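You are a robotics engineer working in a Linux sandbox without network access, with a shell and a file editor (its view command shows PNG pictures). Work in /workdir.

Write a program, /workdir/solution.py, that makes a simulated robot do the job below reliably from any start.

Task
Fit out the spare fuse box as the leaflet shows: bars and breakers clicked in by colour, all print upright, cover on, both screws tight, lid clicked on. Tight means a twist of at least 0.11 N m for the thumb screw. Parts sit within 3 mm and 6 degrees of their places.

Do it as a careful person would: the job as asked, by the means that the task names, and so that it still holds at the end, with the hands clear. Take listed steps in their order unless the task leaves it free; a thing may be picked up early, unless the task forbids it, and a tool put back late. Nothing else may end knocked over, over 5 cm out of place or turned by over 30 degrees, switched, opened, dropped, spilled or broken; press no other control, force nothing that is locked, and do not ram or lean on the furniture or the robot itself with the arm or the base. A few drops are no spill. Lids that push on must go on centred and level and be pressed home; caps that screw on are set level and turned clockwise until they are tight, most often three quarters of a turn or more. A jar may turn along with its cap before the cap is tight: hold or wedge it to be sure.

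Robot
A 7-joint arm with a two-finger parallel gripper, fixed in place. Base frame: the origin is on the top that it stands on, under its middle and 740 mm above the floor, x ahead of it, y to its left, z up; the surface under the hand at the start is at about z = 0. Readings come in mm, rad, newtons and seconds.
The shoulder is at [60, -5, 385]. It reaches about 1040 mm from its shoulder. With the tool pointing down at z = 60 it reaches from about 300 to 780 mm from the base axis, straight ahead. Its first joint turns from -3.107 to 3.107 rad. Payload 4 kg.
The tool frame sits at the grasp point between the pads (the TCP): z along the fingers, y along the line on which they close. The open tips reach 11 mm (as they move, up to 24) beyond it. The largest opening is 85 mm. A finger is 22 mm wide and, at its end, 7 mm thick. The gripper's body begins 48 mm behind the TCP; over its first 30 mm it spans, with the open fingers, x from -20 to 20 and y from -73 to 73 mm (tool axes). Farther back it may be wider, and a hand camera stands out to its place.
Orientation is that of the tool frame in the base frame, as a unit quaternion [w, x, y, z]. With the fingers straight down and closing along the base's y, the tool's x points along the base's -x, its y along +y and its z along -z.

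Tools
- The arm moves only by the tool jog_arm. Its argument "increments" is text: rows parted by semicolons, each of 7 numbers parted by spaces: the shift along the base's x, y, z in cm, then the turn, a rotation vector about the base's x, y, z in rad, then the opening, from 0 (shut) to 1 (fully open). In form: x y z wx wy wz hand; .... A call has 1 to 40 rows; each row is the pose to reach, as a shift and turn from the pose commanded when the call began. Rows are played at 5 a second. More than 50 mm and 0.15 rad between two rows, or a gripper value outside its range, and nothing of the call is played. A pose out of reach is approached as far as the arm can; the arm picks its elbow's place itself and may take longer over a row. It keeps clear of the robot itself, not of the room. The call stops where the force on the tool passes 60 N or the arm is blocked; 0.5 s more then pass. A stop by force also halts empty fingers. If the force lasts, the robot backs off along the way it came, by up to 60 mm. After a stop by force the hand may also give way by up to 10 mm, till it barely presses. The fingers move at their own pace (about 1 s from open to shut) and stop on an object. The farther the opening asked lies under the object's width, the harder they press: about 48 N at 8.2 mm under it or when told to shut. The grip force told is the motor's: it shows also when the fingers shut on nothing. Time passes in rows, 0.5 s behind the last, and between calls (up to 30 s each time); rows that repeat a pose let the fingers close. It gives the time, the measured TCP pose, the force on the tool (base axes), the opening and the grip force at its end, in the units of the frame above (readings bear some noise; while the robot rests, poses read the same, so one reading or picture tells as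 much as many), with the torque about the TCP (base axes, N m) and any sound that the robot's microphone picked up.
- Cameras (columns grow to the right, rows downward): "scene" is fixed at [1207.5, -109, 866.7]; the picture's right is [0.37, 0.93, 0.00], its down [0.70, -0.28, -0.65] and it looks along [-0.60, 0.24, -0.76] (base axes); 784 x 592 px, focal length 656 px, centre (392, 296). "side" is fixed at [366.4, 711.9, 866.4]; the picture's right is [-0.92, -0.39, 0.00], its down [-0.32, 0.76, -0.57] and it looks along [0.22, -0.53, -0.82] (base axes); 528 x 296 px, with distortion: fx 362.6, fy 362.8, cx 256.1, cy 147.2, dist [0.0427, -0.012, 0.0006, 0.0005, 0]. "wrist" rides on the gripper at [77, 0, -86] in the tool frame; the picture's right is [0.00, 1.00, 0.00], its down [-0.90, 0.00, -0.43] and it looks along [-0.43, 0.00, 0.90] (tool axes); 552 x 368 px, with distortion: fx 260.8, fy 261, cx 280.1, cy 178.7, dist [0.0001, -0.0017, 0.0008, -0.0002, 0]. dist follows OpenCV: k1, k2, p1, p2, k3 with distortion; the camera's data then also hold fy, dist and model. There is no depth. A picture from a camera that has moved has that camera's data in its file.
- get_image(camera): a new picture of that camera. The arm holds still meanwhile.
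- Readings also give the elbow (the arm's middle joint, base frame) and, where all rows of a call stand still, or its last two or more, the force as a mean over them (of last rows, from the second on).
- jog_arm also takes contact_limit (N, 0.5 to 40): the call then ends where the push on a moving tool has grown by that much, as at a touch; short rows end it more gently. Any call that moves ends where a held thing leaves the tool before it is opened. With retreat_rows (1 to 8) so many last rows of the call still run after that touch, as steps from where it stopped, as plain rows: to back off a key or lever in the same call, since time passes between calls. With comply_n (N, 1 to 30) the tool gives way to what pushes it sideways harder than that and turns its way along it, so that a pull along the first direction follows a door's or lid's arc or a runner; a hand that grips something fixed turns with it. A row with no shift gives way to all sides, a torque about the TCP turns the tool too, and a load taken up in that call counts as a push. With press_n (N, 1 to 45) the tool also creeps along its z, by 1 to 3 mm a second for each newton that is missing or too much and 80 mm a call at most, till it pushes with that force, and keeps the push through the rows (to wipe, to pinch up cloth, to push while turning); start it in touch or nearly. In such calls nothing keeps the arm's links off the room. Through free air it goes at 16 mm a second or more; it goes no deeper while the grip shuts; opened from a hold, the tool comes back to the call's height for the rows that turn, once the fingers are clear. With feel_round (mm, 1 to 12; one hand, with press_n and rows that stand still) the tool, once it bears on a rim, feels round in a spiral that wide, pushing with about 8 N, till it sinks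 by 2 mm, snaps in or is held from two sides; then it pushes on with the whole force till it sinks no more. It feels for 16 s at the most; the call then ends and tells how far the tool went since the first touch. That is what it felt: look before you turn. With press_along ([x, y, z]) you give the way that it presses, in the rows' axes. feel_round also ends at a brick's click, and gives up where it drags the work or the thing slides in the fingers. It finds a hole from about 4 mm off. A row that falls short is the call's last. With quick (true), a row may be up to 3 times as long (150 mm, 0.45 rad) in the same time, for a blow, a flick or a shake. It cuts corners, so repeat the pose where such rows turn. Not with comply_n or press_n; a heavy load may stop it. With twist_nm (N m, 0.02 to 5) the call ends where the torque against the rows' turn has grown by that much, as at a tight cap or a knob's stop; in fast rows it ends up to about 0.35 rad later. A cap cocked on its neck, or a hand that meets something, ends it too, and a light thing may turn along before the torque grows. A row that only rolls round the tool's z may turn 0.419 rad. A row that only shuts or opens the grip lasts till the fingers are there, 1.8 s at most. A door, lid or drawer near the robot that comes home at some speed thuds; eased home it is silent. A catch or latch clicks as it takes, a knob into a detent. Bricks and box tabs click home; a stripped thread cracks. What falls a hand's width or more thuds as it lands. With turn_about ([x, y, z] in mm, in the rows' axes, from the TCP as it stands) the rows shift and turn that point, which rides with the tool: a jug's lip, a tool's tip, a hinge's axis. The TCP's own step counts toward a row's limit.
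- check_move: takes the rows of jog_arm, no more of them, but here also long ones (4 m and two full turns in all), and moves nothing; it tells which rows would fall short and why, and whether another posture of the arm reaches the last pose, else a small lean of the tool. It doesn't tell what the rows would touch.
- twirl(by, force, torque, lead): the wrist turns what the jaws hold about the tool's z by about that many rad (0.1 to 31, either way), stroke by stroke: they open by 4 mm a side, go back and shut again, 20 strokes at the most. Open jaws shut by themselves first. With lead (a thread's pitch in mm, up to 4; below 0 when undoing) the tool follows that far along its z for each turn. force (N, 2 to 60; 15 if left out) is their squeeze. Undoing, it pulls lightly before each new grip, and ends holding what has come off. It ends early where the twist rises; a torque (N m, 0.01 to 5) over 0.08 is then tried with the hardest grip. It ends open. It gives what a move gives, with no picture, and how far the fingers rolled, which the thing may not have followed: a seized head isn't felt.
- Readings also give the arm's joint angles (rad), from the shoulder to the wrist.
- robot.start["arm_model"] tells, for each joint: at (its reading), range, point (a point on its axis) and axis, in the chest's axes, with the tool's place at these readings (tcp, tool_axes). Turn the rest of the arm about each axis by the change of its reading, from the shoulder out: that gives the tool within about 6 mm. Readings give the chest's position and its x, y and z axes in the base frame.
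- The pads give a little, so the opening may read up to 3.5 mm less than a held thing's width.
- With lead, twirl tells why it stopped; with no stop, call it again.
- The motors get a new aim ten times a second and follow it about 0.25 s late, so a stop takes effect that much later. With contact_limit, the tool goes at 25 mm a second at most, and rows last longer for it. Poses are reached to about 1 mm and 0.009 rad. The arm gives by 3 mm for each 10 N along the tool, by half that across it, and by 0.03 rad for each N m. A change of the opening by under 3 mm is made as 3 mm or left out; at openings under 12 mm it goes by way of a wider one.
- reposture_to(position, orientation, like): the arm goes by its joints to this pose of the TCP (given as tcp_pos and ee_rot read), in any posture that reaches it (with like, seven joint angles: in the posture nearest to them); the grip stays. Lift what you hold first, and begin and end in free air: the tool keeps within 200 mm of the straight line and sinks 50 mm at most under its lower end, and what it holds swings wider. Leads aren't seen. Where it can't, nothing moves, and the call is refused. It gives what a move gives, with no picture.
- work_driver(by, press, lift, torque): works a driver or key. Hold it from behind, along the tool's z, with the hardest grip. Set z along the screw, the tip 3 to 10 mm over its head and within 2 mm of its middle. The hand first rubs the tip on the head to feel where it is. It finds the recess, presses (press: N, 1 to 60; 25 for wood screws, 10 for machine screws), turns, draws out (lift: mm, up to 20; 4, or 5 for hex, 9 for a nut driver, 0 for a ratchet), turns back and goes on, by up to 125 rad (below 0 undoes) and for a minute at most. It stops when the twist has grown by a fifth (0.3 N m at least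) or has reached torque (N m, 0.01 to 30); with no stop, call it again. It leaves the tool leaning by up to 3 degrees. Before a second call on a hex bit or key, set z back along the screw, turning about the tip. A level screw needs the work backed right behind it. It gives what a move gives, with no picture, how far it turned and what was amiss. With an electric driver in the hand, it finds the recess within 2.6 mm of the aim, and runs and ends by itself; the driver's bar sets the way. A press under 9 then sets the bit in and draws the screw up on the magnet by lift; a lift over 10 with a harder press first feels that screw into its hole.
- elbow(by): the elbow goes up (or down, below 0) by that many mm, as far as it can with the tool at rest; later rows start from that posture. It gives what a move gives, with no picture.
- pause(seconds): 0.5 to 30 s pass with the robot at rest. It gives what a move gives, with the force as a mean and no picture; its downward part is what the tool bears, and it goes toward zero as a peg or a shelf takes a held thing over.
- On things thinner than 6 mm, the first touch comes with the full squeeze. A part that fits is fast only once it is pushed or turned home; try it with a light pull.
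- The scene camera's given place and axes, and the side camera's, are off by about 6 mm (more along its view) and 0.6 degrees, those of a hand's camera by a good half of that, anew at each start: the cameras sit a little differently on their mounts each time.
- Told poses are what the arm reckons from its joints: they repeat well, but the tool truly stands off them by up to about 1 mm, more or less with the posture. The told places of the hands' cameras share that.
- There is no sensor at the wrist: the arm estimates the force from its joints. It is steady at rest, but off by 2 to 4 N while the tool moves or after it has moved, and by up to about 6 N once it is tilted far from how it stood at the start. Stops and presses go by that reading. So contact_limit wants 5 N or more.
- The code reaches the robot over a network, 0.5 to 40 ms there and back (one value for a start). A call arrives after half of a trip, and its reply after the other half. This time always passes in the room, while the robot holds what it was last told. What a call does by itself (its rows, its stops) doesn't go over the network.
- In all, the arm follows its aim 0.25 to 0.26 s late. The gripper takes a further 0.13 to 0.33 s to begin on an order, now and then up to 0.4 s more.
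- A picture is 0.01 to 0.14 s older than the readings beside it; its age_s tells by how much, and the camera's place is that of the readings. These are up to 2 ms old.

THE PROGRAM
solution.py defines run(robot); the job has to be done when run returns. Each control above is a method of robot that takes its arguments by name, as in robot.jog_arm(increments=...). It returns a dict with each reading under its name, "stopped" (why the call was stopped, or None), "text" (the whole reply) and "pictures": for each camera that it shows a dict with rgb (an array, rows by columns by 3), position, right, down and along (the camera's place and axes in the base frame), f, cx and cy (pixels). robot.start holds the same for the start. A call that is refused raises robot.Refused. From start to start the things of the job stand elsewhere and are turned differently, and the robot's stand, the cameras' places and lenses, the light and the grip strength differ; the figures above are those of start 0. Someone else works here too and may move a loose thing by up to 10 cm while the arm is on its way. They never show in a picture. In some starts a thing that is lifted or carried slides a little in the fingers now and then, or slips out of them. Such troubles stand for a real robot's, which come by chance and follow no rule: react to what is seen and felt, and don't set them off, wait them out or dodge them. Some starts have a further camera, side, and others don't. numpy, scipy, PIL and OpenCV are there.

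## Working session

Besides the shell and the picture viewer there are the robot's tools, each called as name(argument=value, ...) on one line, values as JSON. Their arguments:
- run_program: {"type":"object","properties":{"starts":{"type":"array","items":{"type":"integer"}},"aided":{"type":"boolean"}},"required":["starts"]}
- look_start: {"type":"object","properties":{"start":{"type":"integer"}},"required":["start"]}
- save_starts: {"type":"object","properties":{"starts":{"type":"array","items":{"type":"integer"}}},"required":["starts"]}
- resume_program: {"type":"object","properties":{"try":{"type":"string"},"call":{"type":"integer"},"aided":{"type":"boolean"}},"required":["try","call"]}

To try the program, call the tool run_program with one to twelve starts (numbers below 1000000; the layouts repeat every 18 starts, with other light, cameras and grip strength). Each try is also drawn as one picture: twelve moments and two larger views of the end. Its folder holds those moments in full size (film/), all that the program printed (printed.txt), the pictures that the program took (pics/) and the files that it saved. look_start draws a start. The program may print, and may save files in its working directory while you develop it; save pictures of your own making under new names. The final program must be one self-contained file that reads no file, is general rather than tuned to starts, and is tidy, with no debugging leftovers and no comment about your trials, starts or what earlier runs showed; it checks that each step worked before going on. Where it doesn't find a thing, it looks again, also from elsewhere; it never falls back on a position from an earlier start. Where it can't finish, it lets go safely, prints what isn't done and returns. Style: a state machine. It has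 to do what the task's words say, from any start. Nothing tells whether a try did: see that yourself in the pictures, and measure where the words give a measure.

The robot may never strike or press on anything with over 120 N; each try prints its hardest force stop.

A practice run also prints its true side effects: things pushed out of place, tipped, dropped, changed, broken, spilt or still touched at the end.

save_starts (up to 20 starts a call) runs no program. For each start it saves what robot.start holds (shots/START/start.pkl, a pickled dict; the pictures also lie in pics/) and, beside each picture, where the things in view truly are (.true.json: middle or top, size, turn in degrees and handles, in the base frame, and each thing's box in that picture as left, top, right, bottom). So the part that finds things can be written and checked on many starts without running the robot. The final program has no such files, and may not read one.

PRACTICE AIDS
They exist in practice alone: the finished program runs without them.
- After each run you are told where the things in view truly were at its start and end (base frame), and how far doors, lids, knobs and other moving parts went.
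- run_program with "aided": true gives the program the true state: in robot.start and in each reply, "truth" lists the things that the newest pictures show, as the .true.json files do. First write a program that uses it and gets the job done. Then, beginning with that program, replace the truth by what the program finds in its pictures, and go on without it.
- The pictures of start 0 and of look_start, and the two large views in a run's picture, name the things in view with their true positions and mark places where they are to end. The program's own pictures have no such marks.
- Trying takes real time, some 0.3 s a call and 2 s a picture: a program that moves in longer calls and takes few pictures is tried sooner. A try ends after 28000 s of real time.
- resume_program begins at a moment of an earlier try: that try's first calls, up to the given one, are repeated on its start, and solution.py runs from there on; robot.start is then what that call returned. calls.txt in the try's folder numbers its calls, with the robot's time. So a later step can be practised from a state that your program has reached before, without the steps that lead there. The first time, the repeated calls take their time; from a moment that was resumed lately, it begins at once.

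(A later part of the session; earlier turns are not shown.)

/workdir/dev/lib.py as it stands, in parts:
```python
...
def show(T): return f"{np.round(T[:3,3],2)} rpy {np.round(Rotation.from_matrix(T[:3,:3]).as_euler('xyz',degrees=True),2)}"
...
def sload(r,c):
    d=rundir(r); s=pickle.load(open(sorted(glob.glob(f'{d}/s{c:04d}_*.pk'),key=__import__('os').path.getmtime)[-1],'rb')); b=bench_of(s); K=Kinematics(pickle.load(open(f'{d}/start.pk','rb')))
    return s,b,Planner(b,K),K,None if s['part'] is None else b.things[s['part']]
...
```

```bash
cd /workdir; sed -n 260,500p src/80_job.py; cat dev/hook.py dev/lib.py dev/res.py dev/build.sh
```

```text
            left = [part for part in step if not part.fitted]
            loose = [part for part in step if part.kind is SCREW and part.name not in self.tight]
            if left or loose:
                self.part = min(left or loose, key=lambda part: part.setbacks)
                return self.locate if left else self.tighten
        return self.finish

    # States: picking up

    def locate(self):
        part = self.part
        if part.pose is None and not self.scour(part):
            raise Trouble('it does not show')
        if not self.look_for(part):
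            part.pose = None
            raise Trouble('it is not where it was')
        self.eye.glance(self.views, part)
        return self.reach

    def reach(self):
        arm, part = self.arm, self.part
        self.picks += 1
        self.plan = self.planner.plan(part)
        if self.plan is None or self.picks > MOST_PICKS:
            raise Trouble('no grip can be had')
        arm.asked = opening_for(self.plan.width)
        grip = part.pose @ self.plan.tool
        self.travel(backed(grip, STANDOFF), [grip])
        return self.approach

    def approach(self):
        """Comes to the grip in stages, and looks after each whether the part is still there."""
        part, plan = self.part, self.plan
        for distance in (STANDOFF, 35, 0):
            free = distance == STANDOFF or self.step_to(backed(part.pose @ plan.tool, distance), contact_limit=TOUCH)
            self.views.append(self.look())
            if not (free and self.eye.track(part, self.views[-1], self.views[:-1])):
                self.back_off(STANDOFF - distance)
                raise Trouble('it is not where it was' if free else 'the hand met something', self.locate)
        return self.grasp

    def grasp(self):
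        arm, part, plan = self.arm, self.part, self.plan
        self.held = self.gripped = centred(inverse(arm.tool) @ part.pose, plan.tool)
        arm.set_fingers(max(0, plan.width - SQUEEZE))
        if not arm.holds(plan.width):
            self.let_go()
            raise Trouble('the fingers did not shut on it', self.locate)
        self.rise(60)
        if self.look_at_held() is None:
            raise Trouble('it does not show in the hand')
        return self.bring if plan.final else self.set_down

    def set_down(self):
        goal = self.plan.goal
        tool = goal @ inverse(self.held)
        self.travel(shift(z=70) @ tool, [tool])
        if self.eye.glance([self.look_at_held() or self.look()], self.part):
            raise Trouble('something has been moved near its spot')
        tool = goal @ inverse(self.held)
        if self.step_to(shift(z=8) @ tool, contact_limit=TOUCH):
            self.step_to(shift(z=-20) @ tool, 1.5, contact_limit=5)
        if self.arm.tool[2, 3] > tool[2, 3] + 12:
            raise Trouble('it met something over its spot')
        self.let_go()
        self.part.pose = goal
        return self.locate

    # States: fitting

    def bring(self):
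        """Takes the part to just over its place, and looks at both at each halt."""
        first, *halts = self.part.approach
        tool = self.goal() @ inverse(self.held)
        self.travel(self.bench.over(tool, first), [tool])
        self.look_at_both()
        for offset in halts + halts[-1:] * 2:
            if not self.step_to(self.bench.over(self.goal(), offset) @ inverse(self.held), contact_limit=TOUCH):
                self.rise(50)
                raise Trouble('it met something over its place', self.bring)
            self.look_at_both()
            if offset == halts[-1] and self.lined_up(offset, 2.0, 4 * DEG):
                return self.seat
        raise Trouble('it does not line up with its place')

    def find_box(self):
        self.rise(60)
        if not self.look_for(self.bench.anchor):
            raise Trouble('the box does not show')
        return self.bring

    def seat(self):
        """Lowers the part till it bears; where it lands on an edge, feels round for the way in."""
        arm, part, bench = self.arm, self.part, self.bench
        arm.clicked = False
        tool = self.goal() @ inverse(self.held)
        self.step_to(bench.over(tool, (0, 0, part.approach[-1][2] - 1.5)), 5)
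        self.step_to(bench.over(tool, (0, 0, -4)), 2, contact_limit=TOUCH)
        if not arm.clicked and arm.tool[2, 3] - tool[2, 3] > part.proud:
            arm.play([arm.tool] * 5, press_n=8, feel_round=4, press_along=[0, 0, -1])
            self.carry()
        sunk = arm.tool[2, 3] - tool[2, 3] <= part.proud
        if not (arm.clicked or sunk and self.look_at_held() and self.lined_up((0, 0, 0), 8 if part.kind is SCREW else 4, 12 * DEG)):
            self.rise(60)
            raise Trouble('it does not go into its place', self.bring if part.setbacks % 2 == 0 else None)
        return self.press

    def press(self):
        """Clicks the part in with the grip that the hand has on it, and lets go."""
        arm, part = self.arm, self.part
        if part.kind.knob is not None and not arm.clicked:
            self.push()
        else:
            arm.nudge((0, 0, 2))
        self.let_go()
        if part.kind.knob is None:
            return self.check
        return self.note if arm.clicked else self.poke

    def poke(self):
        """Clicks the part in with the shut fingers."""
        arm, part = self.arm, self.part
        goal = self.goal()
        point = apply(goal, part.kind.knob) + tip_reach(0) * Z
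        tool = max((pose(tool_rotation(yaw_of(goal) + side), point) for side in (np.pi / 2, -np.pi / 2)),
                   key=lambda tool: arm.kinematics.ease(tool)[0])
        arm.asked = 0
        self.travel(shift(z=30) @ tool, [tool])
        if self.step_to(shift(z=8) @ tool, contact_limit=TOUCH):
            self.step_to(shift(z=-3) @ tool, 2, contact_limit=TOUCH)
            self.push()
        home = arm.tool[2, 3] - tool[2, 3]
        self.rise(80)
        if not arm.clicked:
            raise Trouble(f'it did not click, and stands {home:.1f} mm proud', self.locate)
        return self.note

    def check(self):
        """Looks whether a part that doesn't click has stayed in its place."""
        part, goal = self.part, self.goal()
        part.pose = goal
        found = self.look_for(part)
        miss, angle = part.kind.misfit(part.pose, goal)
        if not found or np.linalg.norm(miss[:2]) > 3.5 or not -6 < miss[2] < 3 or angle > (3 if part.kind.turns else 15) * DEG:
            raise Trouble('it has not stayed in its place', self.locate)
        return self.note

    def note(self):
        self.part.fitted = True
        self.bench.put(self.bench.box, self.bench.box.pose)
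        return self.choose

    def tighten(self):
        """Twirls the screw down till the twist no longer moves it."""
        arm, screw = self.arm, self.part
        sunk = min(SCREW_RISE, self.turned[screw.name] / SCREW_TURN * SCREW_RISE)
        arm.asked = 32
        for height in (60, 0):
            point = apply(screw.pose, (0, 0, 17.5 + tip_reach(19) - sunk))
            tool = pose(tool_rotation(np.arctan2(point[1], point[0]) + np.pi), point)
            if height:
                self.travel(shift(z=height) @ tool, [tool])
                if not self.eye.track(self.bench.anchor, self.look()):
                    raise Trouble('the box is not where it was')
            elif not self.step_to(tool, contact_limit=TOUCH):
                raise Trouble('the hand met something')
        firm = False
        while not firm and self.turned[screw.name] < 2 * SCREW_TURN:
            reply = arm.call('twirl', by=31, torque=TWIST, lead=PITCH)
            rolled = float(reply['fingers rolled'])
            self.turned[screw.name] += rolled
            if reply['stopped'] and 'torque asked' not in reply['stopped']:
                arm.asked = arm.opening
                raise Trouble(reply['stopped'])
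            firm = bool(reply['stopped']) and rolled < 0.5
        arm.asked = 32
        self.rise(80)
        if not firm:
            self.turned[screw.name], screw.fitted = 0.0, False
            raise Trouble('its thread has not taken', self.locate)
        if self.turned[screw.name] < 0.6 * SCREW_TURN:
            raise Trouble('it binds before it is down', self.tighten)
        self.tight.add(screw.name)
        return self.choose

    # States: setbacks and the end

    def plan_aside(self):
        plan = self.planner.lay_aside(self.part, self.arm.tool, self.plan.width)
        if plan is None:
            raise Trouble('there is no room to set it down', self.bring if self.plan.final else self.set_down)
        self.plan = plan
        self.held = self.gripped = inverse(plan.tool)

    def recover(self):
        """Frees the hand and looks the bench over anew."""
        arm, part = self.arm, self.part
        if self.held is not None and arm.holds(self.plan.width):
            self.rise(60)
            self.eye.glance(self.look_round(self.plan.goal[:3, 3], 330, 2), part)
            self.look_at_held()
            self.plan_aside()
            return self.set_down
        if self.held is not None:
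            self.held = part.pose = None
            arm.set_fingers(opening_for(self.plan.width))
        self.back_off(STANDOFF)
        return self.survey

    def give_up(self):
        """Sets what the hand holds down on a free spot."""
        if self.held is not None:
            self.plan_aside()
            self.set_down()
        return self.release

    def release(self):
        """Lowers what the hand still holds till it bears on something, lets go and stands clear."""
        if self.held is not None:
            self.arm.move(shift(z=-apply(self.part.pose, self.part.shape.corners)[:, 2].min()) @ self.arm.tool, 5, contact_limit=TOUCH)
            self.let_go()
        self.back_off(STANDOFF)
        return self.report

    def finish(self):
        self.rise(100)
        return self.report

    def report(self):
        undone = [f'{part.name} not fitted' for part in self.bench.parts if not part.fitted]
        undone += [f'{screw.name} not tight' for screw in self.bench.screws if screw.name not in self.tight]
        print('Not done: ' + ', '.join(undone) if undone else 'The fuse box is fitted out.')


def run(robot):
    job = Job(robot)
    job.run(job.find_board)


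# ---- development hooks ----
import pickle, time, traceback
np.set_printoptions(precision=2, suppress=True, linewidth=200)
LOG = open('log.txt', 'w')
DEV = dict(calls=0, pics=0, job=None, t0=time.time())
def log(*a): print(*a, file=LOG, flush=True)
def show(T): return 'None' if T is None else f"{np.round(T[:3,3],1)} rpy {np.round(Rotation.from_matrix(T[:3,:3]).as_euler('xyz',degrees=True),1)}"
KNOWN = {'mean force', "joints allow a turn about the tool's z of", 'stopped', 'text', 'clock', 'tcp_pos', 'ee_rot', 'force', 'torque', 'gripper_width', 'grasp_force', 'joint angles', 'elbow', 'chest position', 'chest axes', 'truth', 'pictures'}
_call = Arm.call
def call(self, name, **k):
    r = _call(self, name, **k); DEV['calls'] += 1
    o = ' '.join(f'{a[:5]}={b}' for a, b in k.items() if a not in ('increments', 'like', 'position', 'orientation', 'press_along'))
    extra = [l for l in r['text'].split('\n') if l.split(':')[0] not in KNOWN]
    log(f"   #{DEV['calls']} t={r['clock']:.0f} {name[:5]}x{k.get('increments','').count(';')+1} {o or ''} -> {np.array(r['tcp_pos'])} F{np.array(r['force'])} w{r['gripper_width']}", (r['stopped'] or '')[:int(60 if name == 'jog_arm' else 400)], [e for e in extra if e != r['stopped']] or '')
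    return r
Arm.call = call
_picture = Eye.picture
def picture(self, camera):
    DEV['calls'] += 1
    r = self.arm.robot.get_image(camera=camera); DEV['truth'] = r.get('truth')
    return r['pictures'][camera]
Eye.picture = picture
def snapshot(job):
    b = job.bench
    return dict(board=b.board, leaflet=b.leaflet, poses=[t.pose for t in b.things], fitted=[t.fitted for t in b.things], gain=job.eye.gain, mount=job.eye.mount, told=job.eye.told,
                held=job.held, gripped=job.gripped, part=None if job.part is None else b.things.index(job.part), plan=None if job.plan is None else tuple(job.plan), asked=job.arm.asked, calls=DEV['calls'], joints=job.arm.joints, tool=job.arm.tool, opening=job.arm.opening, reading={k: v for k, v in job.arm.reading.items() if k not in ('pictures', 'text')}, extra={k: v for k, v in vars(job).items() if k in ('picks', 'turned', 'tight')}, setbacks=[t.setbacks for t in b.things])
_look = Eye.look
def look(self, *a):
    v = _look(self, *a); DEV['pics'] += 1
    p = dict(v.picture); p['rgb'] = cv2.imencode('.png', p['rgb'])[1]
    pickle.dump(dict(picture=p, truth=DEV.get('truth'), **snapshot(DEV['job'])), open(f"v{DEV['pics']:03d}.pk", 'wb')); log(f"   #{DEV['calls']} picture v{DEV['pics']:03d}")
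    return v
Eye.look = look
def traced(cls, name, fmt):
    f = getattr(cls, name)
    def g(self, *a, **k):
        t = time.process_time(); before = getattr(a[0], 'pose', None) if a else None
        r = f(self, *a, **k); log('  ', name, fmt(self, a, r, before), f'({time.process_time()-t:.1f}s)'); return r
    setattr(cls, name, g)
def moved_by(a, b): return '' if a is None or b is None else 'moved %s %.1fdeg' % (b[:3, 3] - a[:3, 3], gap(a, b)[1] / DEG)
traced(Eye, 'refit', lambda s, a, r, b: f'{a[0].name} x{len(a[1])} {r.score:.2f} n{r.count:.0f} {moved_by(b, r.pose)}')
traced(Eye, 'track', lambda s, a, r, b: f'{a[0].name} {r} {moved_by(b, a[0].pose)} {true_err(a[0], a[0].pose, s.arm.tool)}')
traced(Eye, 'find', lambda s, a, r, b: f'{a[0].name} {r} {show(a[0].pose)} {moved_by(b, a[0].pose)}')
NAMES = {'fuse box': 'spare', 'cover': 'fuse box cover', 'blue bar': 'blue neu', 'green bar': 'green ear', 'main switch': 'wide', 'green breaker': 'six', 'red breaker': 'ten', 'blue breaker': 'twenty amp', 'yellow breaker': 'twenty-five', 'purple breaker': 'thirty', 'left screw': 'thumb', 'right screw': 'thumb', 'lid': 'smoked'}
def true_err(thing, frame, tool):
    t = DEV.get('truth'); t = t.get('things') if isinstance(t, dict) else t
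    m = apply(frame, thing.shape.middle)
    c = [x for x in t or [] if x['name'].startswith(NAMES[thing.name]) and 'centre' in x]
    if not c: return ''
    c = min(c, key=lambda x: np.linalg.norm(x['centre'] - m))
    return f"TRUE {np.round(apply(inverse(tool), c['centre']), 1)} err {np.round((m - c['centre']) @ tool[:3, :3], 1)} tilt {c.get('tilt')}/{np.arccos(min(1, frame[2, 2])) / DEG:.0f} "
traced(Eye, 'glance', lambda s, a, r, b: r)
import warnings, resource; warnings.simplefilter('ignore')
traced(Eye, 'in_hand', lambda s, a, r, b: f'{true_err(a[0], r[0].pose, s.arm.tool)}{"SLID " * r[1]}{r[0].score:.2f} n{r[0].count:.0f} intool {moved_by(inverse(s.arm.tool) @ b, inverse(s.arm.tool) @ r[0].pose)} inbox {show(inverse(s.bench.box.pose) @ r[0].pose) if s.bench.box.pose is not None else None}')
traced(Planner, 'plan', lambda s, a, r, b: 'None' if r is None else f'final={r.final} w={r.width} tool {show(r.tool)} lean {np.arccos(-(b @ r.tool)[2, 2]) / DEG:.0f}>{np.arccos(min(1, -(r.goal @ r.tool)[2, 2])) / DEG:.0f} goal {show(r.goal)}')
STATES = 'find_board find_leaflet survey choose locate reach approach grasp set_down bring find_box seat press poke check note tighten recover give_up release finish'.split()
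def as_state(name):
    f = getattr(Job, name)
    def g(self):
        log(f"== {name} {self.part.name if self.part else ''} #{DEV['calls']} t={self.arm.reading['clock']:.0f} real={time.time()-DEV['t0']:.0f}" + (f" cpu={time.process_time():.0f} mem={resource.getrusage(0).ru_maxrss >> 10}" if name in ('note', 'finish') else ''))
        pickle.dump(snapshot(self), open(f"s{DEV['calls']:04d}_{name}.pk", 'wb'))
        return f(self)
    g.__name__ = name; setattr(Job, name, g)
for _n in STATES: as_state(_n)
def restore(job, s):
    b = job.bench; b.board, b.leaflet = s['board'], s['leaflet']
    for t, p, f in zip(b.things, s['poses'], s['fitted']): t.pose, t.fitted = p, f
    job.eye.gain, job.eye.mount, job.eye.told = s['gain'], s['mount'], s['told']; job.held = s['held']; job.gripped = s.get('gripped', s['held']); job.arm.asked = s['asked']
    b.box.fitted = job.eye.calibrated = b.box.pose is not None; b.box.fitted = True; vars(job).update(s.get('extra', {}))
    job.part = None if s['part'] is None else b.things[s['part']]; job.plan = s['plan'] and Plan(*(tuple(s['plan']) + (0,) * 3)[:len(Plan._fields)]); DEV['calls'] = s['calls']
RESUME = None
class Proxy:
    def __init__(self, robot, start): self._r, self.start = robot, start
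    def __getattr__(self, n): return getattr(self._r, n)
def run(robot):
    if RESUME:
        start, snap, pic, calls = pickle.loads(RESUME)
        now = robot.start
        robot = Proxy(robot, dict(start, pictures={'wrist': dict(pic, rgb=np.zeros((20, 20, 3), np.uint8))}))
    job = DEV['job'] = Job(robot)
    if RESUME:
        restore(job, snap); job.arm.reading = now if 'tcp_pos' in now else snap['reading']; DEV['calls'] = calls
    pickle.dump({k: v for k, v in robot.start.items() if k != 'pictures'}, open('start.pk', 'wb'))
    try: main(job)
    except Exception: log(traceback.format_exc()); print(traceback.format_exc()[-400:])
def main(job): job.run(job.find_board)
_after = Job.after
def after(self, trouble, state):
    log('!! TROUBLE', self.part.name, trouble, '' if isinstance(trouble, Trouble) else 'EXC ' + traceback.format_exc()); return _after(self, trouble, state)
Job.after = after
_fl = find_leaflet
def find_leaflet(*a):
    r = _fl(*a); log('   leaflet', round(r.score, 2), show(r.pose)); return r
import glob,pickle,sys,time,json
for _f in sorted(glob.glob('/workdir/src/*.py')): exec(compile(open(_f).read(),_f,'exec'))
np.set_printoptions(precision=2,suppress=True,linewidth=170)
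def draw(view,items,k=3,crop=None,others=(),rot=True,pad=25):
    im=np.clip(255*(np.clip(view.picture['rgb']/255.,0,1))**0.8,0,255).astype(np.uint8)[:,:,::-1]
    im=cv2.resize(im,None,fx=k,fy=k,interpolation=cv2.INTER_CUBIC); allp=[]
    for shape,T in items:
        o=Outline(shape,T,view,[x for x in others if x[1] is not T],3); m,w=o.misses(T,0.9); allp.append(o.pixels)
        for p,ww in zip(o.pixels,w/o.worth):
            cv2.circle(im,tuple(int(v) for v in np.round(((p+.5)*k-.5)*4)),4,(0,255,0) if ww>.4 else (0,0,255),-1,cv2.LINE_AA,2)
    if crop=='auto':
        p=np.concatenate(allp)
        crop=None if len(p)==0 else [int(max(0,p[:,0].min()-pad)),int(max(0,p[:,1].min()-pad)),int(p[:,0].max()+pad),int(p[:,1].max()+pad)]
    if crop: im=im[int(crop[1]*k):int(crop[3]*k),int(crop[0]*k):int(crop[2]*k)]
    return np.ascontiguousarray(im[::-1,::-1]) if rot else im
def mont(ims,out,cols=3,maxw=1900):
    h=max(i.shape[0] for i in ims); w=max(i.shape[1] for i in ims)
    ims=[cv2.copyMakeBorder(i,0,h-i.shape[0],0,w-i.shape[1],0) for i in ims]
    while len(ims)%cols: ims.append(ims[0]*0)
    m=np.vstack([np.hstack(ims[i:i+cols]) for i in range(0,len(ims),cols)])
    if m.shape[1]>maxw: m=cv2.resize(m,None,fx=maxw/m.shape[1],fy=maxw/m.shape[1],interpolation=cv2.INTER_AREA)
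    cv2.imwrite(out,m)
def show(T): return f"{np.round(T[:3,3],2)} rpy {np.round(Rotation.from_matrix(T[:3,:3]).as_euler('xyz',degrees=True),2)}"
FIXZ=1e-3
def dims(shape,Ts,viewsets,reach=3,others=()):
    """how far each distinct face coordinate should move"""
    keys={};rows=[]
    for i,(T,views) in enumerate(zip(Ts,viewsets)):
        for v in views:
            o=Outline(shape,T,v,others,reach); m,w=o.misses(T,1.2); S=o.slopes(T,apply(T,shape.middle)); loc=S[:,:3]@T[:3,:3]
            for p,mm,ww,s,l in zip(o.points,m,w,S,loc):
                r={('T',i,k):s[k] for k in range(6)}
                rod=[q for q in shape.rods if abs(np.hypot(p[0]-q[0],p[1]-q[1])-q[2])<.02 and q[3]-.02<p[2]<q[4]+.02]
                if rod:
                    q=rod[-1]; r[('r',round(q[2],1))]=l[:2]@unit(p[:2]-q[:2]); r[('x',abs(round(q[0],1)))]=l[0]*np.sign(q[0])
                    if min(abs(p[2]-q[3]),abs(p[2]-q[4]))<.02: r[('z',round(p[2],1))]=l[2]
                else:
                    for a in range(3):
                        if np.abs(np.r_[shape.low[:,a],shape.high[:,a]]-p[a]).min()<1e-6: r[('xyz'[a],abs(round(p[a],1)))]=l[a]*(np.sign(p[a]) if a<2 else 1)
                for k in r: keys.setdefault(k,len(keys))
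                rows.append((r,mm,ww))
    A=np.zeros((len(rows),len(keys))); b=np.array([r[1] for r in rows]); w0=np.array([r[2] for r in rows])
    for j,(r,_,_) in enumerate(rows):
        for k,v in r.items(): A[j,keys[k]]=v
    reg=np.array([[1e-3,1e-3,FIXZ,FIXZ*1e3+1,FIXZ*1e3+1,1][k[2]] if k[0]=='T' else 1. for k in keys]); w=w0
    for it in range(5):
        H=(A.T*w)@A+np.diag(reg); x=np.linalg.solve(H,(A.T*w)@b); w=w0/(1+((b-A@x)/.5)**2)
    sd=np.sqrt(np.diag(np.linalg.inv(H)))
    for a in 'xyzr': print(a,' '.join(f"{k[1]:g}>{k[1]+x[j]:.1f}"+('?' if sd[j]>.45 else '') for k,j in sorted((k,j) for k,j in keys.items() if k[0]==a) if sd[j]<.8))
def wire(im,view,boxes,k,col=(0,255,0)):
    S=grid([-1,1],[-1,1],[-1,1])
    for c,a,h in zip(*boxes):
        p=(view.project(c+(S*h)@a.T)+.5)*k-.5
        for i in range(8):
            for j in range(i):
                if (S[i]!=S[j]).sum()==1: cv2.line(im,tuple(int(x) for x in p[i]),tuple(int(x) for x in p[j]),col,1,cv2.LINE_AA)
    return im
def big(view,k,gam=0.6): return cv2.resize((255*(view.picture['rgb'][:,:,::-1]/255.)**gam).astype(np.uint8),None,fx=k,fy=k,interpolation=cv2.INTER_CUBIC)
def ld(run,n):
    d=pickle.load(open(f'/workdir/runs/{run}/{n}.pkl','rb')); d['p']=list(d['pictures'].values())[0]; return d
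NAMES={'spare fuse box':'box','fuse box cover':'cover','blue neutral bar':'bbar','green earth bar':'gbar','wide main switch module':'main','six amp breaker':'green','ten amp breaker':'red','twenty amp breaker':'blue','twenty-five amp breaker':'yellow','thirty-two amp breaker':'purple','thumb screw':'screw','smoked lid':'lid'}
RUNS=[0,1,3,4,7,9,10,14,16,17]
def load(n,run='006'):
    r=f'{run}_start{n}'; st=pickle.load(open(f'/workdir/runs/{r}/start.pk','rb'))
    D={f.split('/')[-1][:-4]:pickle.load(open(f,'rb')) for f in sorted(glob.glob(f'/workdir/runs/{r}/*.pkl'))}
    g=colour_gain([D[k]['pictures']['wrist'] for k in ('s0','s1','s2','s3')]); V={}
    for k,d in D.items():
        V[k]=View(d['pictures']['wrist'],g); mask_hand(V[k],d['tool'],d['opening']); V[k].tool=d['tool']
    return st,V
at=lambda x,y,yaw,z=10:shift(x,y,z)@turn(Z,yaw*DEG)
KD=dict(box=BOX,cover=COVER,green=BREAKERS[GREEN],red=BREAKERS[RED],blue=BREAKERS[BLUE],yellow=BREAKERS[YELLOW],purple=BREAKERS[PURPLE],bbar=BARS[BLUE],gbar=BARS[GREEN],main=MAIN,holder=HOLDER,screw=SCREW,screw2=SCREW,lid=LID)
SH={k:v.shape for k,v in KD.items()}
def variants(t,shape):
    c=shift(*t['centre'])@turn(Z,t['yaw']*DEG); m=shift(*-shape.middle); a=t['tilt']*DEG
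    if t['tilt']<3: return [c@m]
    if 'main' in t['name'] or 'breaker' in t['name']:
        return [c@turn(Z,k*np.pi/2)@turn(Y,s*a)@m for k in range(4) for s in (1,-1)]
    return [c@turn(X,s*a)@m for s in (1,-1)]
def named(truth):
    r={}
    for t in truth:
        if t['name'] in NAMES:
            k=NAMES[t['name']]; r[k+'2' if k in r else k]=t
    return r
def near_views(V,shape,T,n=4):
    p=apply(T,shape.corners); vs=[v for v in V.values() if v.sees(p).mean()>.6]
    return sorted(vs,key=lambda v:np.linalg.norm(v.eye-T[:3,3]))[:n]
def rundir(r): return sorted(glob.glob(f'/workdir/runs/{r}*'))[0]
def bench_of(s):
    b=Bench(); b.board,b.leaflet=s['board'],s['leaflet']
    for t,p,f in zip(b.things,s['poses'],s['fitted']): t.pose,t.fitted=p,f
    return b
def vload(r,n):
    s=pickle.load(open(f'{rundir(r)}/v{n:03d}.pk','rb')); p=dict(s['picture']); p['rgb']=cv2.imdecode(p['rgb'],1)
    v=View(p,s['gain'],s['mount']); v.s=s; v.tool=s['tool']; v.bench=bench_of(s); v.part=None if s['part'] is None else v.bench.things[s['part']]; mask_hand(v,s['tool'],s['opening'],None if s['held'] is None else apply(s['held'],v.part.shape.corners))
    return v
def raw(v,k=2,crop=None,gam=0.7):
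    im=big(v,k,gam)
    if crop: im=im[int(crop[1]*k):int(crop[3]*k),int(crop[0]*k):int(crop[2]*k)]
    return np.ascontiguousarray(im[::-1,::-1])
def sload(r,c):
    d=rundir(r); s=pickle.load(open(sorted(glob.glob(f'{d}/s{c:04d}_*.pk'),key=__import__('os').path.getmtime)[-1],'rb')); b=bench_of(s); K=Kinematics(pickle.load(open(f'{d}/start.pk','rb')))
    return s,b,Planner(b,K),K,None if s['part'] is None else b.things[s['part']]
def follow(K,q,frames):
    Q=[]
    for target in frames:
        for _ in range(3):
            tool,points,axes=K.forward(q)
            e=np.r_[(target[:3,3]-tool[:3,3])/300,rotation_vector(target[:3,:3]@tool[:3,:3].T)]
            J=np.r_[np.cross(axes,tool[:3,3]-points).T/300,axes.T]; q=q+J.T@np.linalg.solve(J@J.T+1e-3*np.eye(6),e)
        Q.append(q)
    return np.array(Q)
# res.py run snapshot_call resume_call [exp.py | state]
import sys,glob,pickle,subprocess,os
d=sorted(glob.glob(f'/workdir/runs/{sys.argv[1]}*'))[0]; c=int(sys.argv[2])
f=sorted(glob.glob(f'{d}/s{c:04d}_*.pk'),key=os.path.getmtime)[-1]; state=f.split('/')[-1][6:-3]
pic=dict(pickle.load(open(sorted(glob.glob(f'{d}/v*.pk'))[0],'rb'))['picture'],rgb=None)
blob=pickle.dumps((pickle.load(open(f'{d}/start.pk','rb')),pickle.load(open(f,'rb')),pic,int(sys.argv[3])))
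a=sys.argv[4] if len(sys.argv)>4 else state
code=open(a).read() if a.endswith('.py') else f'def main(job): job.run(job.{a})\n'
open('/workdir/dev/_r.py','w').write(f'RESUME = {blob!r}\n'+code)
subprocess.run(['/workdir/dev/build.sh','dev/hook.py','dev/_r.py']); print(d.split('/')[-1],state)
#!/bin/sh
cd /workdir; cat src/*.py "$@" > solution.py; python3 -m py_compile solution.py
```

```bash
cd /workdir; cat dev/lg.sh dev/lf.sh; ls runs | tail -20; ls runs/027_start11 | head -80; grep -n "TROUBLE\|^==" runs/027_start11/log.txt | head -70
```

```text
#!/bin/sh
# lg.sh run [from-pattern] : brief log
cat /workdir/runs/$1*/log.txt | sed -n "/${2:-.}/,\$p" | grep -v "picture v\|jog_ax[0-9]*  -> [^F]*F[^w]*w[0-9.]* *$\|== choose" | sed 's/  */ /g; s/\[ /[/g; s/ \]/]/g; s/([0-9].[0-9]s)//' | cut -c1-${3:-200}
#!/bin/sh
# lf.sh run [from] [width]: full log
cat /workdir/runs/$1*/log.txt | sed -n "/${2:-.}/,\$p" | grep -v "refit" | sed 's/  */ /g; s/\[ /[/g; s/ \]/]/g; s/([0-9].[0-9]s)//' | cut -c1-${3:-220}
022_start1
023_start1
024_start1
025_start3
025_start4
025_start9
026_start0
026_start10
026_start14
026_start3
026_start4
026_start6
027_start11
027_start12
027_start13
027_start15
027_start16
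027_start5
027_start7
027_start8
calls.txt
film.png
log.txt
printed.txt
s0000_find_board.pk
s0002_find_leaflet.pk
s0006_survey.pk
s0020_choose.pk
s0020_locate.pk
s0025_reach.pk
s0026_approach.pk
s0031_grasp.pk
s0034_set_down.pk
s0041_locate.pk
s0046_reach.pk
s0047_approach.pk
s0052_grasp.pk
s0055_bring.pk
s0059_seat.pk
s0062_press.pk
s0071_choose.pk
s0071_locate.pk
s0071_note.pk
s0076_reach.pk
s0078_approach.pk
s0083_grasp.pk
s0086_set_down.pk
s0093_locate.pk
s0098_reach.pk
s0099_approach.pk
s0104_grasp.pk
s0107_bring.pk
s0112_seat.pk
s0115_press.pk
s0123_choose.pk
s0123_locate.pk
s0123_note.pk
s0130_reach.pk
s0130_recover.pk
s0131_survey.pk
s0139_choose.pk
s0139_locate.pk
s0143_reach.pk
s0143_recover.pk
s0144_survey.pk
s0152_choose.pk
s0152_locate.pk
s0156_reach.pk
s0156_recover.pk
s0157_survey.pk
s0165_choose.pk
s0165_locate.pk
s0170_reach.pk
s0170_recover.pk
s0171_survey.pk
s0181_choose.pk
s0181_locate.pk
s0185_reach.pk
s0185_recover.pk
s0186_survey.pk
s0194_choose.pk
s0194_locate.pk
s0198_reach.pk
s0198_recover.pk
s0199_survey.pk
s0208_choose.pk
s0208_locate.pk
s0212_reach.pk
s0212_recover.pk
s0213_survey.pk
s0221_choose.pk
s0221_locate.pk
s0225_reach.pk
s0225_recover.pk
s0226_survey.pk
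s0234_choose.pk
s0234_locate.pk
s0238_reach.pk
s0238_recover.pk
s0239_survey.pk
1:== find_board fuse box #0 t=0 real=0
3:== find_leaflet fuse box #2 t=1 real=3
9:== survey fuse box #6 t=9 real=10
52:== choose fuse box #20 t=31 real=157
53:== locate blue bar #20 t=31 real=157
66:== reach blue bar #25 t=66 real=184
69:== approach blue bar #26 t=75 real=192
84:== grasp blue bar #31 t=81 real=200
89:== set_down blue bar #34 t=85 real=205
99:== locate blue bar #41 t=103 real=230
113:== reach blue bar #46 t=109 real=240
116:== approach blue bar #47 t=113 real=242
131:== grasp blue bar #52 t=119 real=250
136:== bring blue bar #55 t=122 real=256
147:== seat blue bar #59 t=130 real=268
152:== press blue bar #62 t=134 real=274
162:== note blue bar #71 t=145 real=296 cpu=48 mem=384
163:== choose blue bar #71 t=145 real=296
164:== locate green bar #71 t=145 real=296
176:== reach green bar #76 t=152 real=306
180:== approach green bar #78 t=160 real=313
195:== grasp green bar #83 t=165 real=321
200:== set_down green bar #86 t=169 real=326
210:== locate green bar #93 t=185 real=344
222:== reach green bar #98 t=191 real=351
225:== approach green bar #99 t=194 real=353
240:== grasp green bar #104 t=200 real=361
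245:== bring green bar #107 t=204 real=366
257:== seat green bar #112 t=216 real=388
262:== press green bar #115 t=220 real=396
271:== note green bar #123 t=230 real=416 cpu=58 mem=384
272:== choose green bar #123 t=230 real=416
273:== locate main switch #123 t=230 real=416
291:== reach main switch #130 t=249 real=436
293:!! TROUBLE main switch no grip can be had 
294:== recover main switch #130 t=249 real=438
296:== survey main switch #131 t=257 real=443
341:== choose main switch #139 t=265 real=473
342:== locate main switch #139 t=265 real=473
353:== reach main switch #143 t=290 real=494
355:!! TROUBLE main switch no grip can be had 
356:== recover main switch #143 t=290 real=494
358:== survey main switch #144 t=295 real=497
403:== choose main switch #152 t=304 real=532
404:== locate main switch #152 t=304 real=532
415:== reach main switch #156 t=333 real=556
417:!! TROUBLE main switch no grip can be had 
418:== recover main switch #156 t=333 real=556
420:== survey main switch #157 t=338 real=560
465:== choose main switch #165 t=346 real=594
466:== locate main switch #165 t=346 real=594
479:== reach main switch #170 t=375 real=620
481:!! TROUBLE main switch no grip can be had 
482:== recover main switch #170 t=375 real=620
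484:== survey main switch #171 t=380 real=624
531:== choose main switch #181 t=393 real=673
532:== locate main switch #181 t=393 real=673
546:== reach main switch #185 t=422 real=698
548:!! TROUBLE main switch no grip can be had 
549:== recover main switch #185 t=422 real=698
551:== survey main switch #186 t=426 real=701
596:== choose main switch #194 t=435 real=732
597:== locate main switch #194 t=435 real=732
612:== reach main switch #198 t=459 real=753
614:!! TROUBLE main switch no grip can be had 
615:== recover main switch #198 t=459 real=753
617:== survey main switch #199 t=464 real=756
663:== choose main switch #208 t=474 real=783
664:== locate main switch #208 t=474 real=783
676:== reach main switch #212 t=497 real=804
```

```bash
cd /workdir; sed -n 273,293p runs/027_start11/log.txt | cut -c1-220; cat dev/v.py; cat > dev/q1.py <<'E'
exec(open('/workdir/dev/lib.py').read())
s,b,P,K,part=sload('027_start11',130)
for t in b.things: print(t.name, None if t.pose is None else (np.round(t.middle), show(t.pose)))
print(show(b.leaflet), show(b.board))
E
export OMP_NUM_THREADS=1 OPENBLAS_NUM_THREADS=1; python3 dev/q1.py
```

```text
== locate main switch #123 t=230 real=416
   #124 t=233 elbowx1 by=111.02091362949864 -> [479.3  12.7 144.1] F[-2.   0.9  0.9] w65.9  
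   #125 t=238 jog_ax22  -> [439.5 209.8 139.3] F[-0.9  0.7  0.6] w65.9  
   #126 t=243 jog_ax22  -> [325.8 371.2 140.5] F[-0.8 -0.2  0.8] w65.9  
   #127 picture v042
   #128 t=245 elbowx1 by=76.18582697976512 -> [325.9 370.9 140.3] F[-1.4  0.7  1.2] w65.9  
   #129 t=249 jog_ax14  -> [324.6 370.7 140.1] F[-1.   1.8  0.6] w65.9  
   #130 picture v043
   refit main switch x2 0.72 n372 moved [ 0.69  0.02 -0.01] 0.1deg (0.1s)
   refit main switch x2 0.74 n372 moved [ 0.67  0.01 -0.02] 180.0deg (0.1s)
   find main switch True [303.7 400.8  27.8] rpy [ 74.5 -90.   51.7] moved [ 0.67  0.01 -0.02] 180.0deg (2.4s)
   refit fuse box x2 0.20 n86 moved [4.1  2.36 0.01] 4.0deg (0.2s)
   find fuse box False [544.2  19.6  10. ] rpy [  0.   0. 135.] moved [0. 0. 0.] 0.0deg (1.0s)
   refit yellow breaker x2 0.00 n164 moved [-0.86 -7.76 -8.36] 15.2deg (0.1s)
   find yellow breaker False [300.9  89.7  30.7] rpy [-149.1   74.8   -7.8] moved [0. 0. 0.] 0.0deg (1.0s)
   refit right screw x2 0.03 n79 moved [ 0.98  1.01 -0.51] 0.7deg (0.0s)
   find right screw False [367.2  83.   20. ] rpy [-90.   70.4  79.8] moved [0. 0. 0.] 0.0deg (0.5s)
   glance False (2.8s)
== reach main switch #130 t=249 real=436
   plan None (1.6s)
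!! TROUBLE main switch no grip can be had 
exec(open('/workdir/dev/lib.py').read())
# v.py run mode k cols n n n ; mode r = raw, d = drawn part+box ; crop via env C
import os
r,mode,k,cols=sys.argv[1],sys.argv[2],float(sys.argv[3]),int(sys.argv[4]); crop=eval(os.environ.get('C','None')); ims=[]
for n in map(int,sys.argv[5:]):
    v=vload(r,n); b=v.bench
    im=raw(v,k,crop) if mode=='r' else draw(v,[(t.shape,t.pose) for t in b.things if t.pose is not None and (mode=='a' or t in (v.part,b.box))],k,crop,b.others())
    cv2.putText(im,str(n),(5,18),0,0.6,(0,255,255),2); ims.append(im)
mont(ims,'/workdir/v/o.png',cols)
fuse box (array([544.,  20.,  40.]), '[544.17  19.63  10.  ] rpy [  0.   0. 135.]')
screw holder (array([323., 139.,  19.]), '[323.04 138.52  10.53] rpy [  0.02   0.01 135.36]')
blue bar (array([534., -48.,  43.]), '[533.57 -47.55  31.  ] rpy [  0.   0. 135.]')
green bar (array([477.,   9.,  43.]), '[477.     9.02  31.  ] rpy [  0.   0. 135.]')
main switch (array([326., 371.,  28.]), '[303.72 400.84  27.75] rpy [ 74.54 -89.98  51.69]')
green breaker (array([320., 270.,  47.]), '[320.13 269.6    9.84] rpy [  0.01  -0.01 135.01]')
red breaker (array([416., 174.,  48.]), '[415.52 174.14  10.07] rpy [  0.05  -0.07 134.92]')
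blue breaker (array([435., 313.,  47.]), '[434.51 313.18   9.79] rpy [  0.01   0.01 134.78]')
yellow breaker (array([273., 113.,  22.]), '[300.95  89.7   30.67] rpy [-149.11   74.84   -7.84]')
purple breaker (array([387., 361.,  47.]), '[387.   360.52   9.62] rpy [  0.   -0.  134.9]')
cover (array([ 813., -121.,   37.]), '[ 812.92 -121.03   10.5 ] rpy [  0.03  -0.07 135.05]')
left screw (array([225.,  40.,  96.]), '[219.56  30.26 104.26] rpy [-146.97  -44.47   18.51]')
right screw (array([353.,  86.,  20.]), '[367.18  82.99  20.01] rpy [-90.    70.44  79.78]')
lid (array([ 700., -206.,   20.]), '[ 700.24 -206.07   10.04] rpy [  0.01  -0.03 134.95]')
[ 491.18 -138.94    3.55] rpy [ 60.     0.03 131.78] [571.67  44.79  -0.  ] rpy [  0.     0.   135.04]
```

```bash
cd /workdir; export OMP_NUM_THREADS=1 OPENBLAS_NUM_THREADS=1; python3 dev/v.py 027_start11 a 1.6 2 42 43 3 4 5 6
```

```text
(no output)
```

View /workdir/v/o.png

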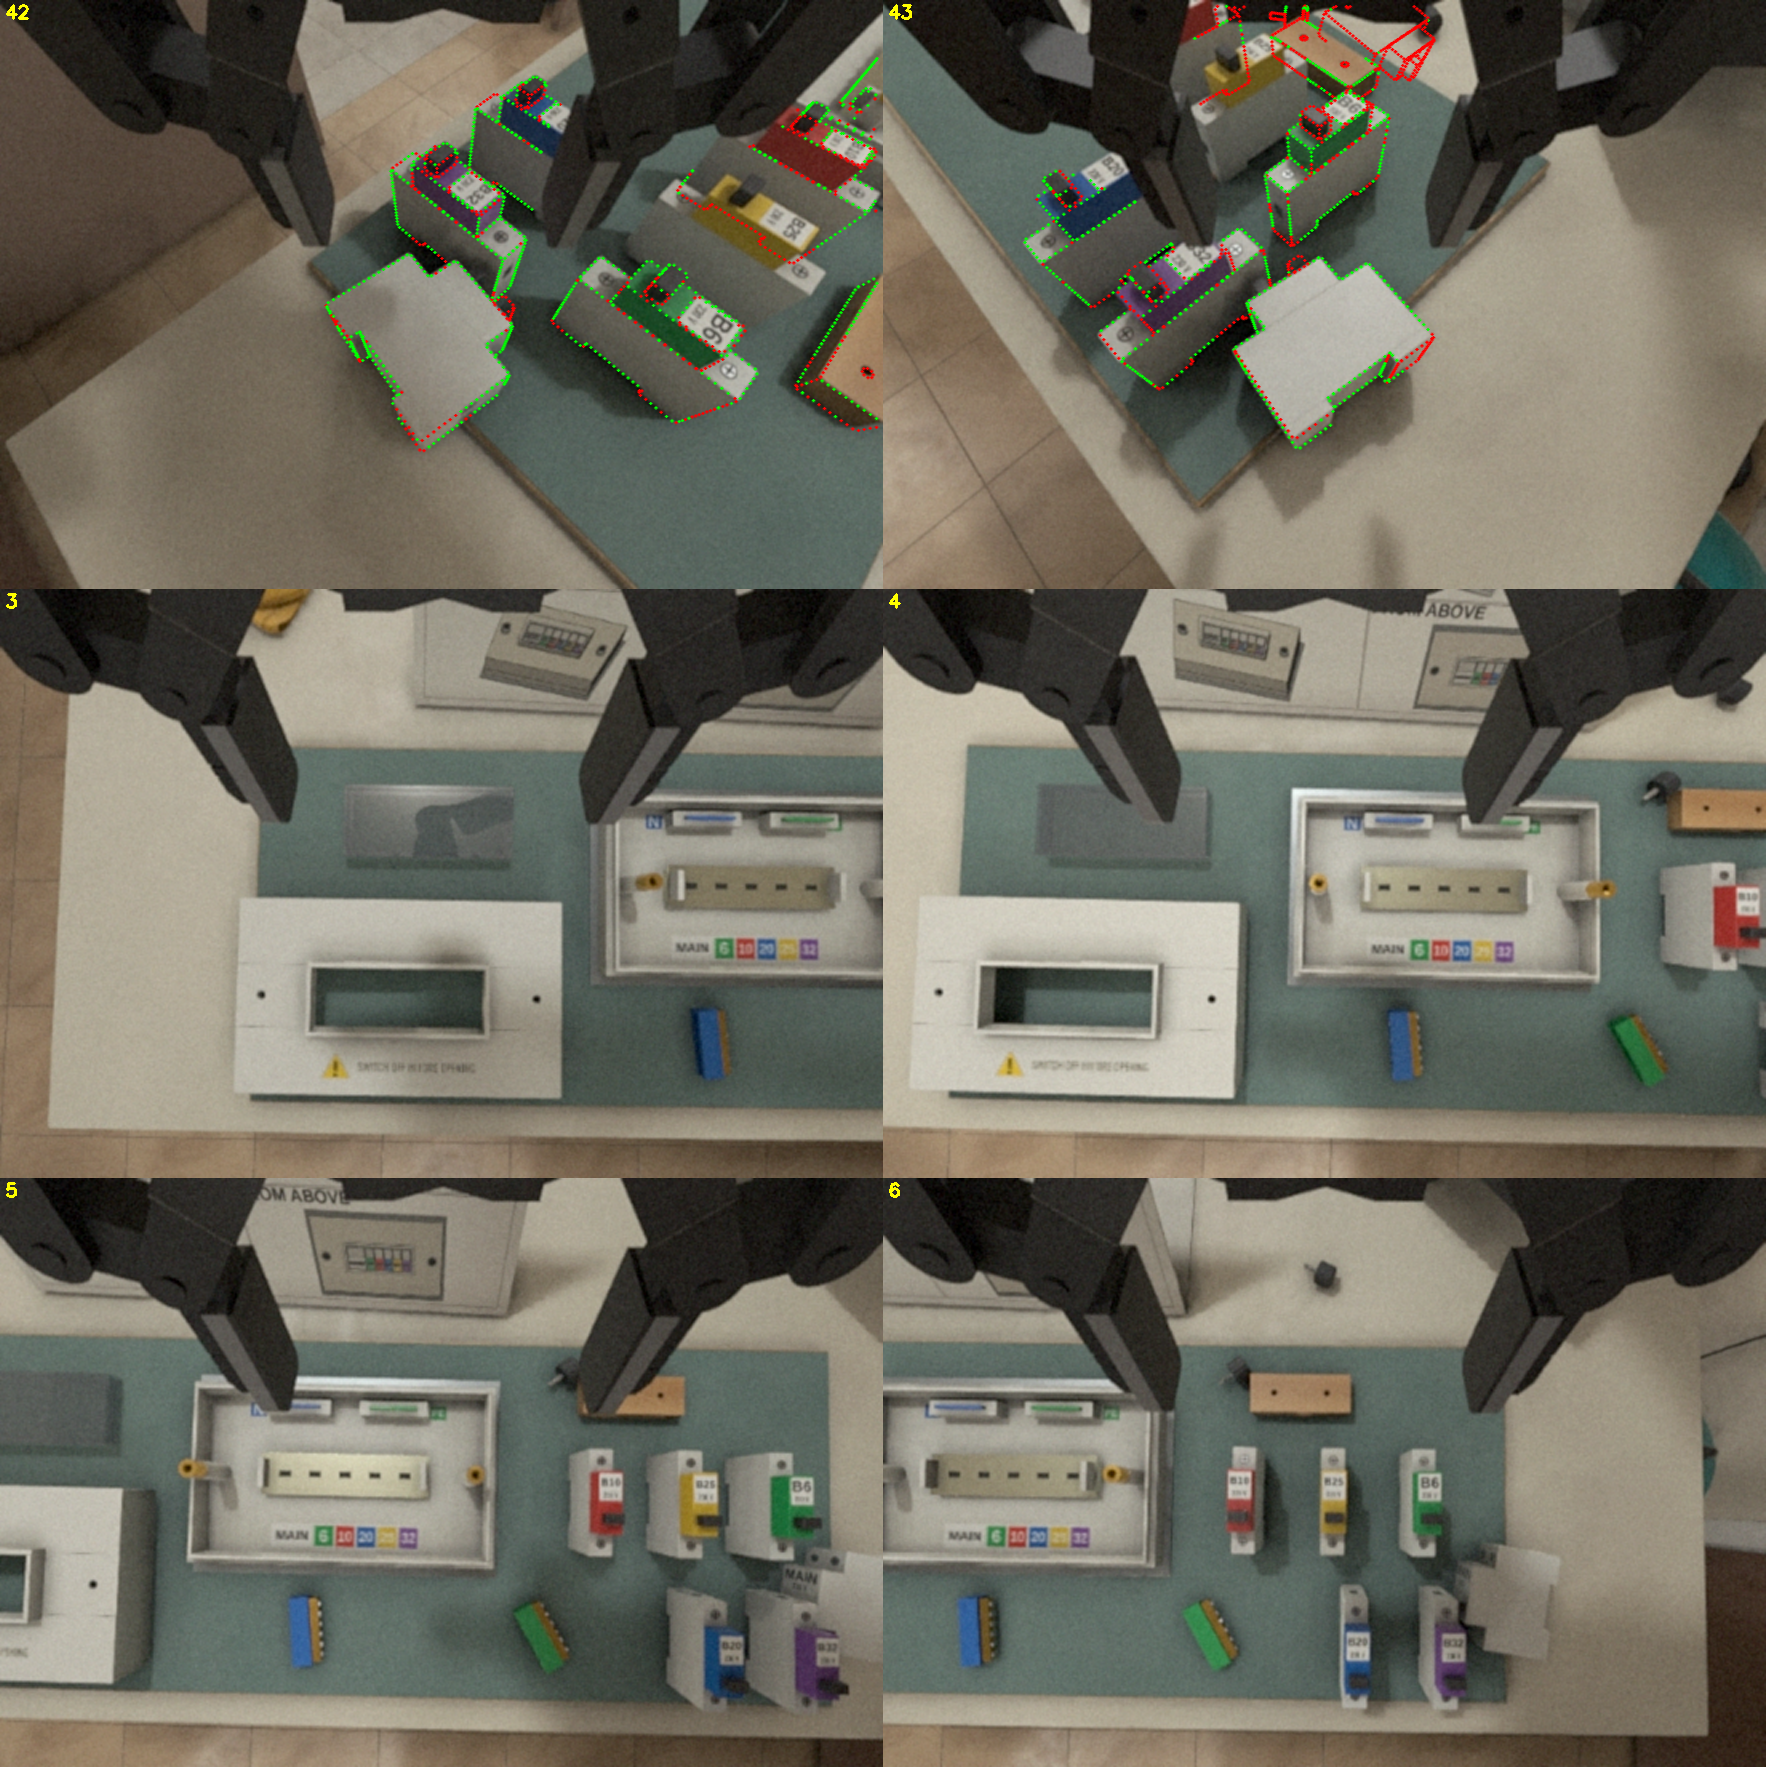

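```bash
cd /workdir; cat dev/k8.py dev/k9.py dev/k4.py dev/sub.py; cat dev/p1.py | head -40
```

```text
exec(open('/workdir/dev/k4.py').read().split("if __name__")[0])
def sview(r,ks,after=None):
    """views with the gain, mount and bench known just after them"""
    a=vload(r,after or ks[-1]+1); vs=[]
    for k in ks:
        v=vload(r,k); w=View(v.picture,a.s['gain'],a.s['mount']); mask_hand(w,v.s['tool'],v.s['opening'],None if v.s['held'] is None else apply(v.s['held'],v.part.shape.corners)); vs.append(w)
    e=Eye.__new__(Eye); e.bench=a.bench; return vs,e
exec(open('/workdir/dev/k8.py').read())
# first-survey finds against the truth
_cr=credit
for r in sys.argv[1:]:
    out=[]
    for ks in [s[2] for s in states(r) if s[0]=='survey'][:int(os.environ.get('N',1))]:
        try: vs,e=sview(r,ks)
        except FileNotFoundError: continue
        b=e.bench; T={}
        for k in range(max(1,ks[0]-2),ks[-1]+1):
            for x in truth(r,k): T[x['name'],tuple(np.round(np.array(x.get('centre',[0]))/10))]=x
        loose=[t for t in [b.cover,*b.modules[::-1],*b.bars,b.holder,*b.screws,b.lid] if not t.fitted and re.search(os.environ.get('ONLY',''),t.name)]
        for t in loose: t.pose=None
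        for t in loose:
            ok=e.find(t,vs,b.places())
            if t is b.holder: out+=['no holder']*(not ok); continue
            if not ok: out.append(f'{t.name} NONE'); continue
            d=min([np.linalg.norm(t.middle-x['centre']) for x in T.values() if x['name'].startswith(TN[t.name])]+[999]); o=b.others(t)
            q=rated_fit(t.shape,t.pose,vs,o,[.1]*3+[.001]*3,(2,))
            if d>6 or 'screw' in t.name: out.append(f"{t.name[:12]} d{d:.0f} c{credit(t.kind,q,o):.2f} n{q.count:.0f}"+(f' {t.middle.round()}' if d>6 else ''))
    print(r,' | '.join(out),flush=True)
exec(open('/workdir/dev/groups.py').read())
# find() on every locate/check pair
import os
def load(r,ks):
    vs=[vload(r,k) for k in ks]; n=r.split('start')[1]
    if r.startswith('026'):
        m=pickle.load(open(f'dev/nm{n}.pk','rb'))
        for v in vs: v.frame=v.told@m
    e=Eye.__new__(Eye); e.bench=vs[0].bench; e.bench.box.fitted=True; e.bench.put(e.bench.box,e.bench.box.pose); return vs,e,vs[0].part
if __name__=='__main__':
  for r in sys.argv[1:]:
    out=[]
    for st,name,ks in states(r):
        if st not in('locate','check') or len(ks)!=2 or not re.search(os.environ.get('ONLY',''),name): continue
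        vs,e,p=load(r,ks)
        if p.pose is None: continue
        ok=e.find(p,vs,e.bench.places(p.middle,130)); x=tr(r,ks[0],name,p.middle) or tr(r,ks[1],name,p.middle)
        sc=rated_fit(p.shape,p.pose,vs,e.bench.others(p),[.1]*3+[.001]*3,(2,)).score
        if not x: print(r,ks,name,'no truth',ok,round(sc,2)); continue
        d=p.middle-x['centre']; t=np.arccos(min(1,p.pose[2,2]))/DEG
        out.append(np.r_[d,sc])
        if np.linalg.norm(d)>2.5 or abs(t-x['tilt'])>4 or not ok or sc<.4 or st=='check' and 'screw' in name: print(r[9:],ks[0],st,name,ok,d.round(1),f"tilt {x['tilt']}/{t:.0f} {sc:.2f}",flush=True)
    print(r,len(out),'median',np.median(out,0),flush=True)
def sub(p,*pairs):
    p='/workdir/'+p; s=open(p).read()
    for a,b in pairs:
        assert s.count(a)==1,(p,a,s.count(a)); s=s.replace(a,b)
    open(p,'w').write(s)
exec(open('/workdir/dev/lib.py').read())
import os
def mk(n):
    st=pickle.load(open(f'/workdir/runs/006_start{n}/start.pk','rb')); W=pickle.load(open(f'dev/w{n}.pk','rb')); b=Bench(); b.board,b.leaflet=pickle.load(open(f'dev/b{n}.pk','rb'))
    for t,k in zip(b.things,'box holder bbar gbar main green red blue yellow purple cover screw screw2 lid'.split()): t.pose=W[k] if t.kind is not SCREW else t.kind.levelled(W[k])
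    return b,Planner(b,Kinematics(st))
if __name__=='__main__':
  for n in map(int,sys.argv[1:]):
    b,P=mk(n); s=''; K=P.kinematics
    T=pose(tool_rotation(yaw_of(b.board)+np.pi/2),apply(b.board,(0,-40,300))); q=K.follow(K.postures(T)[0][0],[T])[0]
    def go(T2,load,ob,on):
        global T,q,s
        t0=time.time(); path=P.route(T,q,T2,load,ob,[on])
        if path is None: s+=' NOROUTE'; q=K.follow(K.postures(T2)[0][0],[T2])[0]
        else: q=K.follow(q,path)[-1]
        if abs(q[2])>1.2: s+=f' q3={q[2]:.1f}'
        if abs(q[2])>.5:
            qa=K.follow(K.postures(T2)[0][0],[T2])[0]
            if abs(qa[6]-q[6])>2: s+=' flip'
            q=qa
        if time.time()-t0>3: s+=f' r{time.time()-t0:.0f}s'
        T=T2
    for p in b.parts:
        s+=f' |{p.name.split()[0]}'
        for i in range(4):
            if os.environ.get('ONLY','') not in p.name: break
            t0=time.time(); pl=P.plan(p)
            if pl is None: s+=' NONE'; break
            a,c=p.pose@pl.tool,pl.goal@pl.tool
            if not(pl.final and 'breaker' in p.name): s+=f" {np.arccos(min(1,-a[2,2]))/DEG:.0f}>{np.arccos(min(1,-c[2,2]))/DEG:.0f}"+(f'({time.time()-t0:.0f}s)' if time.time()-t0>2 else '')+(f'x{pl.tool[0,3]:.0f}' if p.name in('cover','lid') else '')
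            go(backed(a,90),hand_boxes(round(opening_for(pl.width))),b.obstacles(),a)
            T=shift(z=60)@a; q=K.follow(q,[a,T])[-1]
            go(b.over(c,p.approach[0]) if pl.final else shift(z=30)@c,joined([hand_boxes(round(pl.width)),boxes_of(p.shape.hulls,inverse(pl.tool))]),b.obstacles(p),c)
            T=backed(c,90); q=K.follow(q,[c,T])[-1]
            p.pose=pl.goal
            if pl.final: break
        p.fitted=True; b.put(b.box,b.box.pose)
    print(n,s,flush=True)
```

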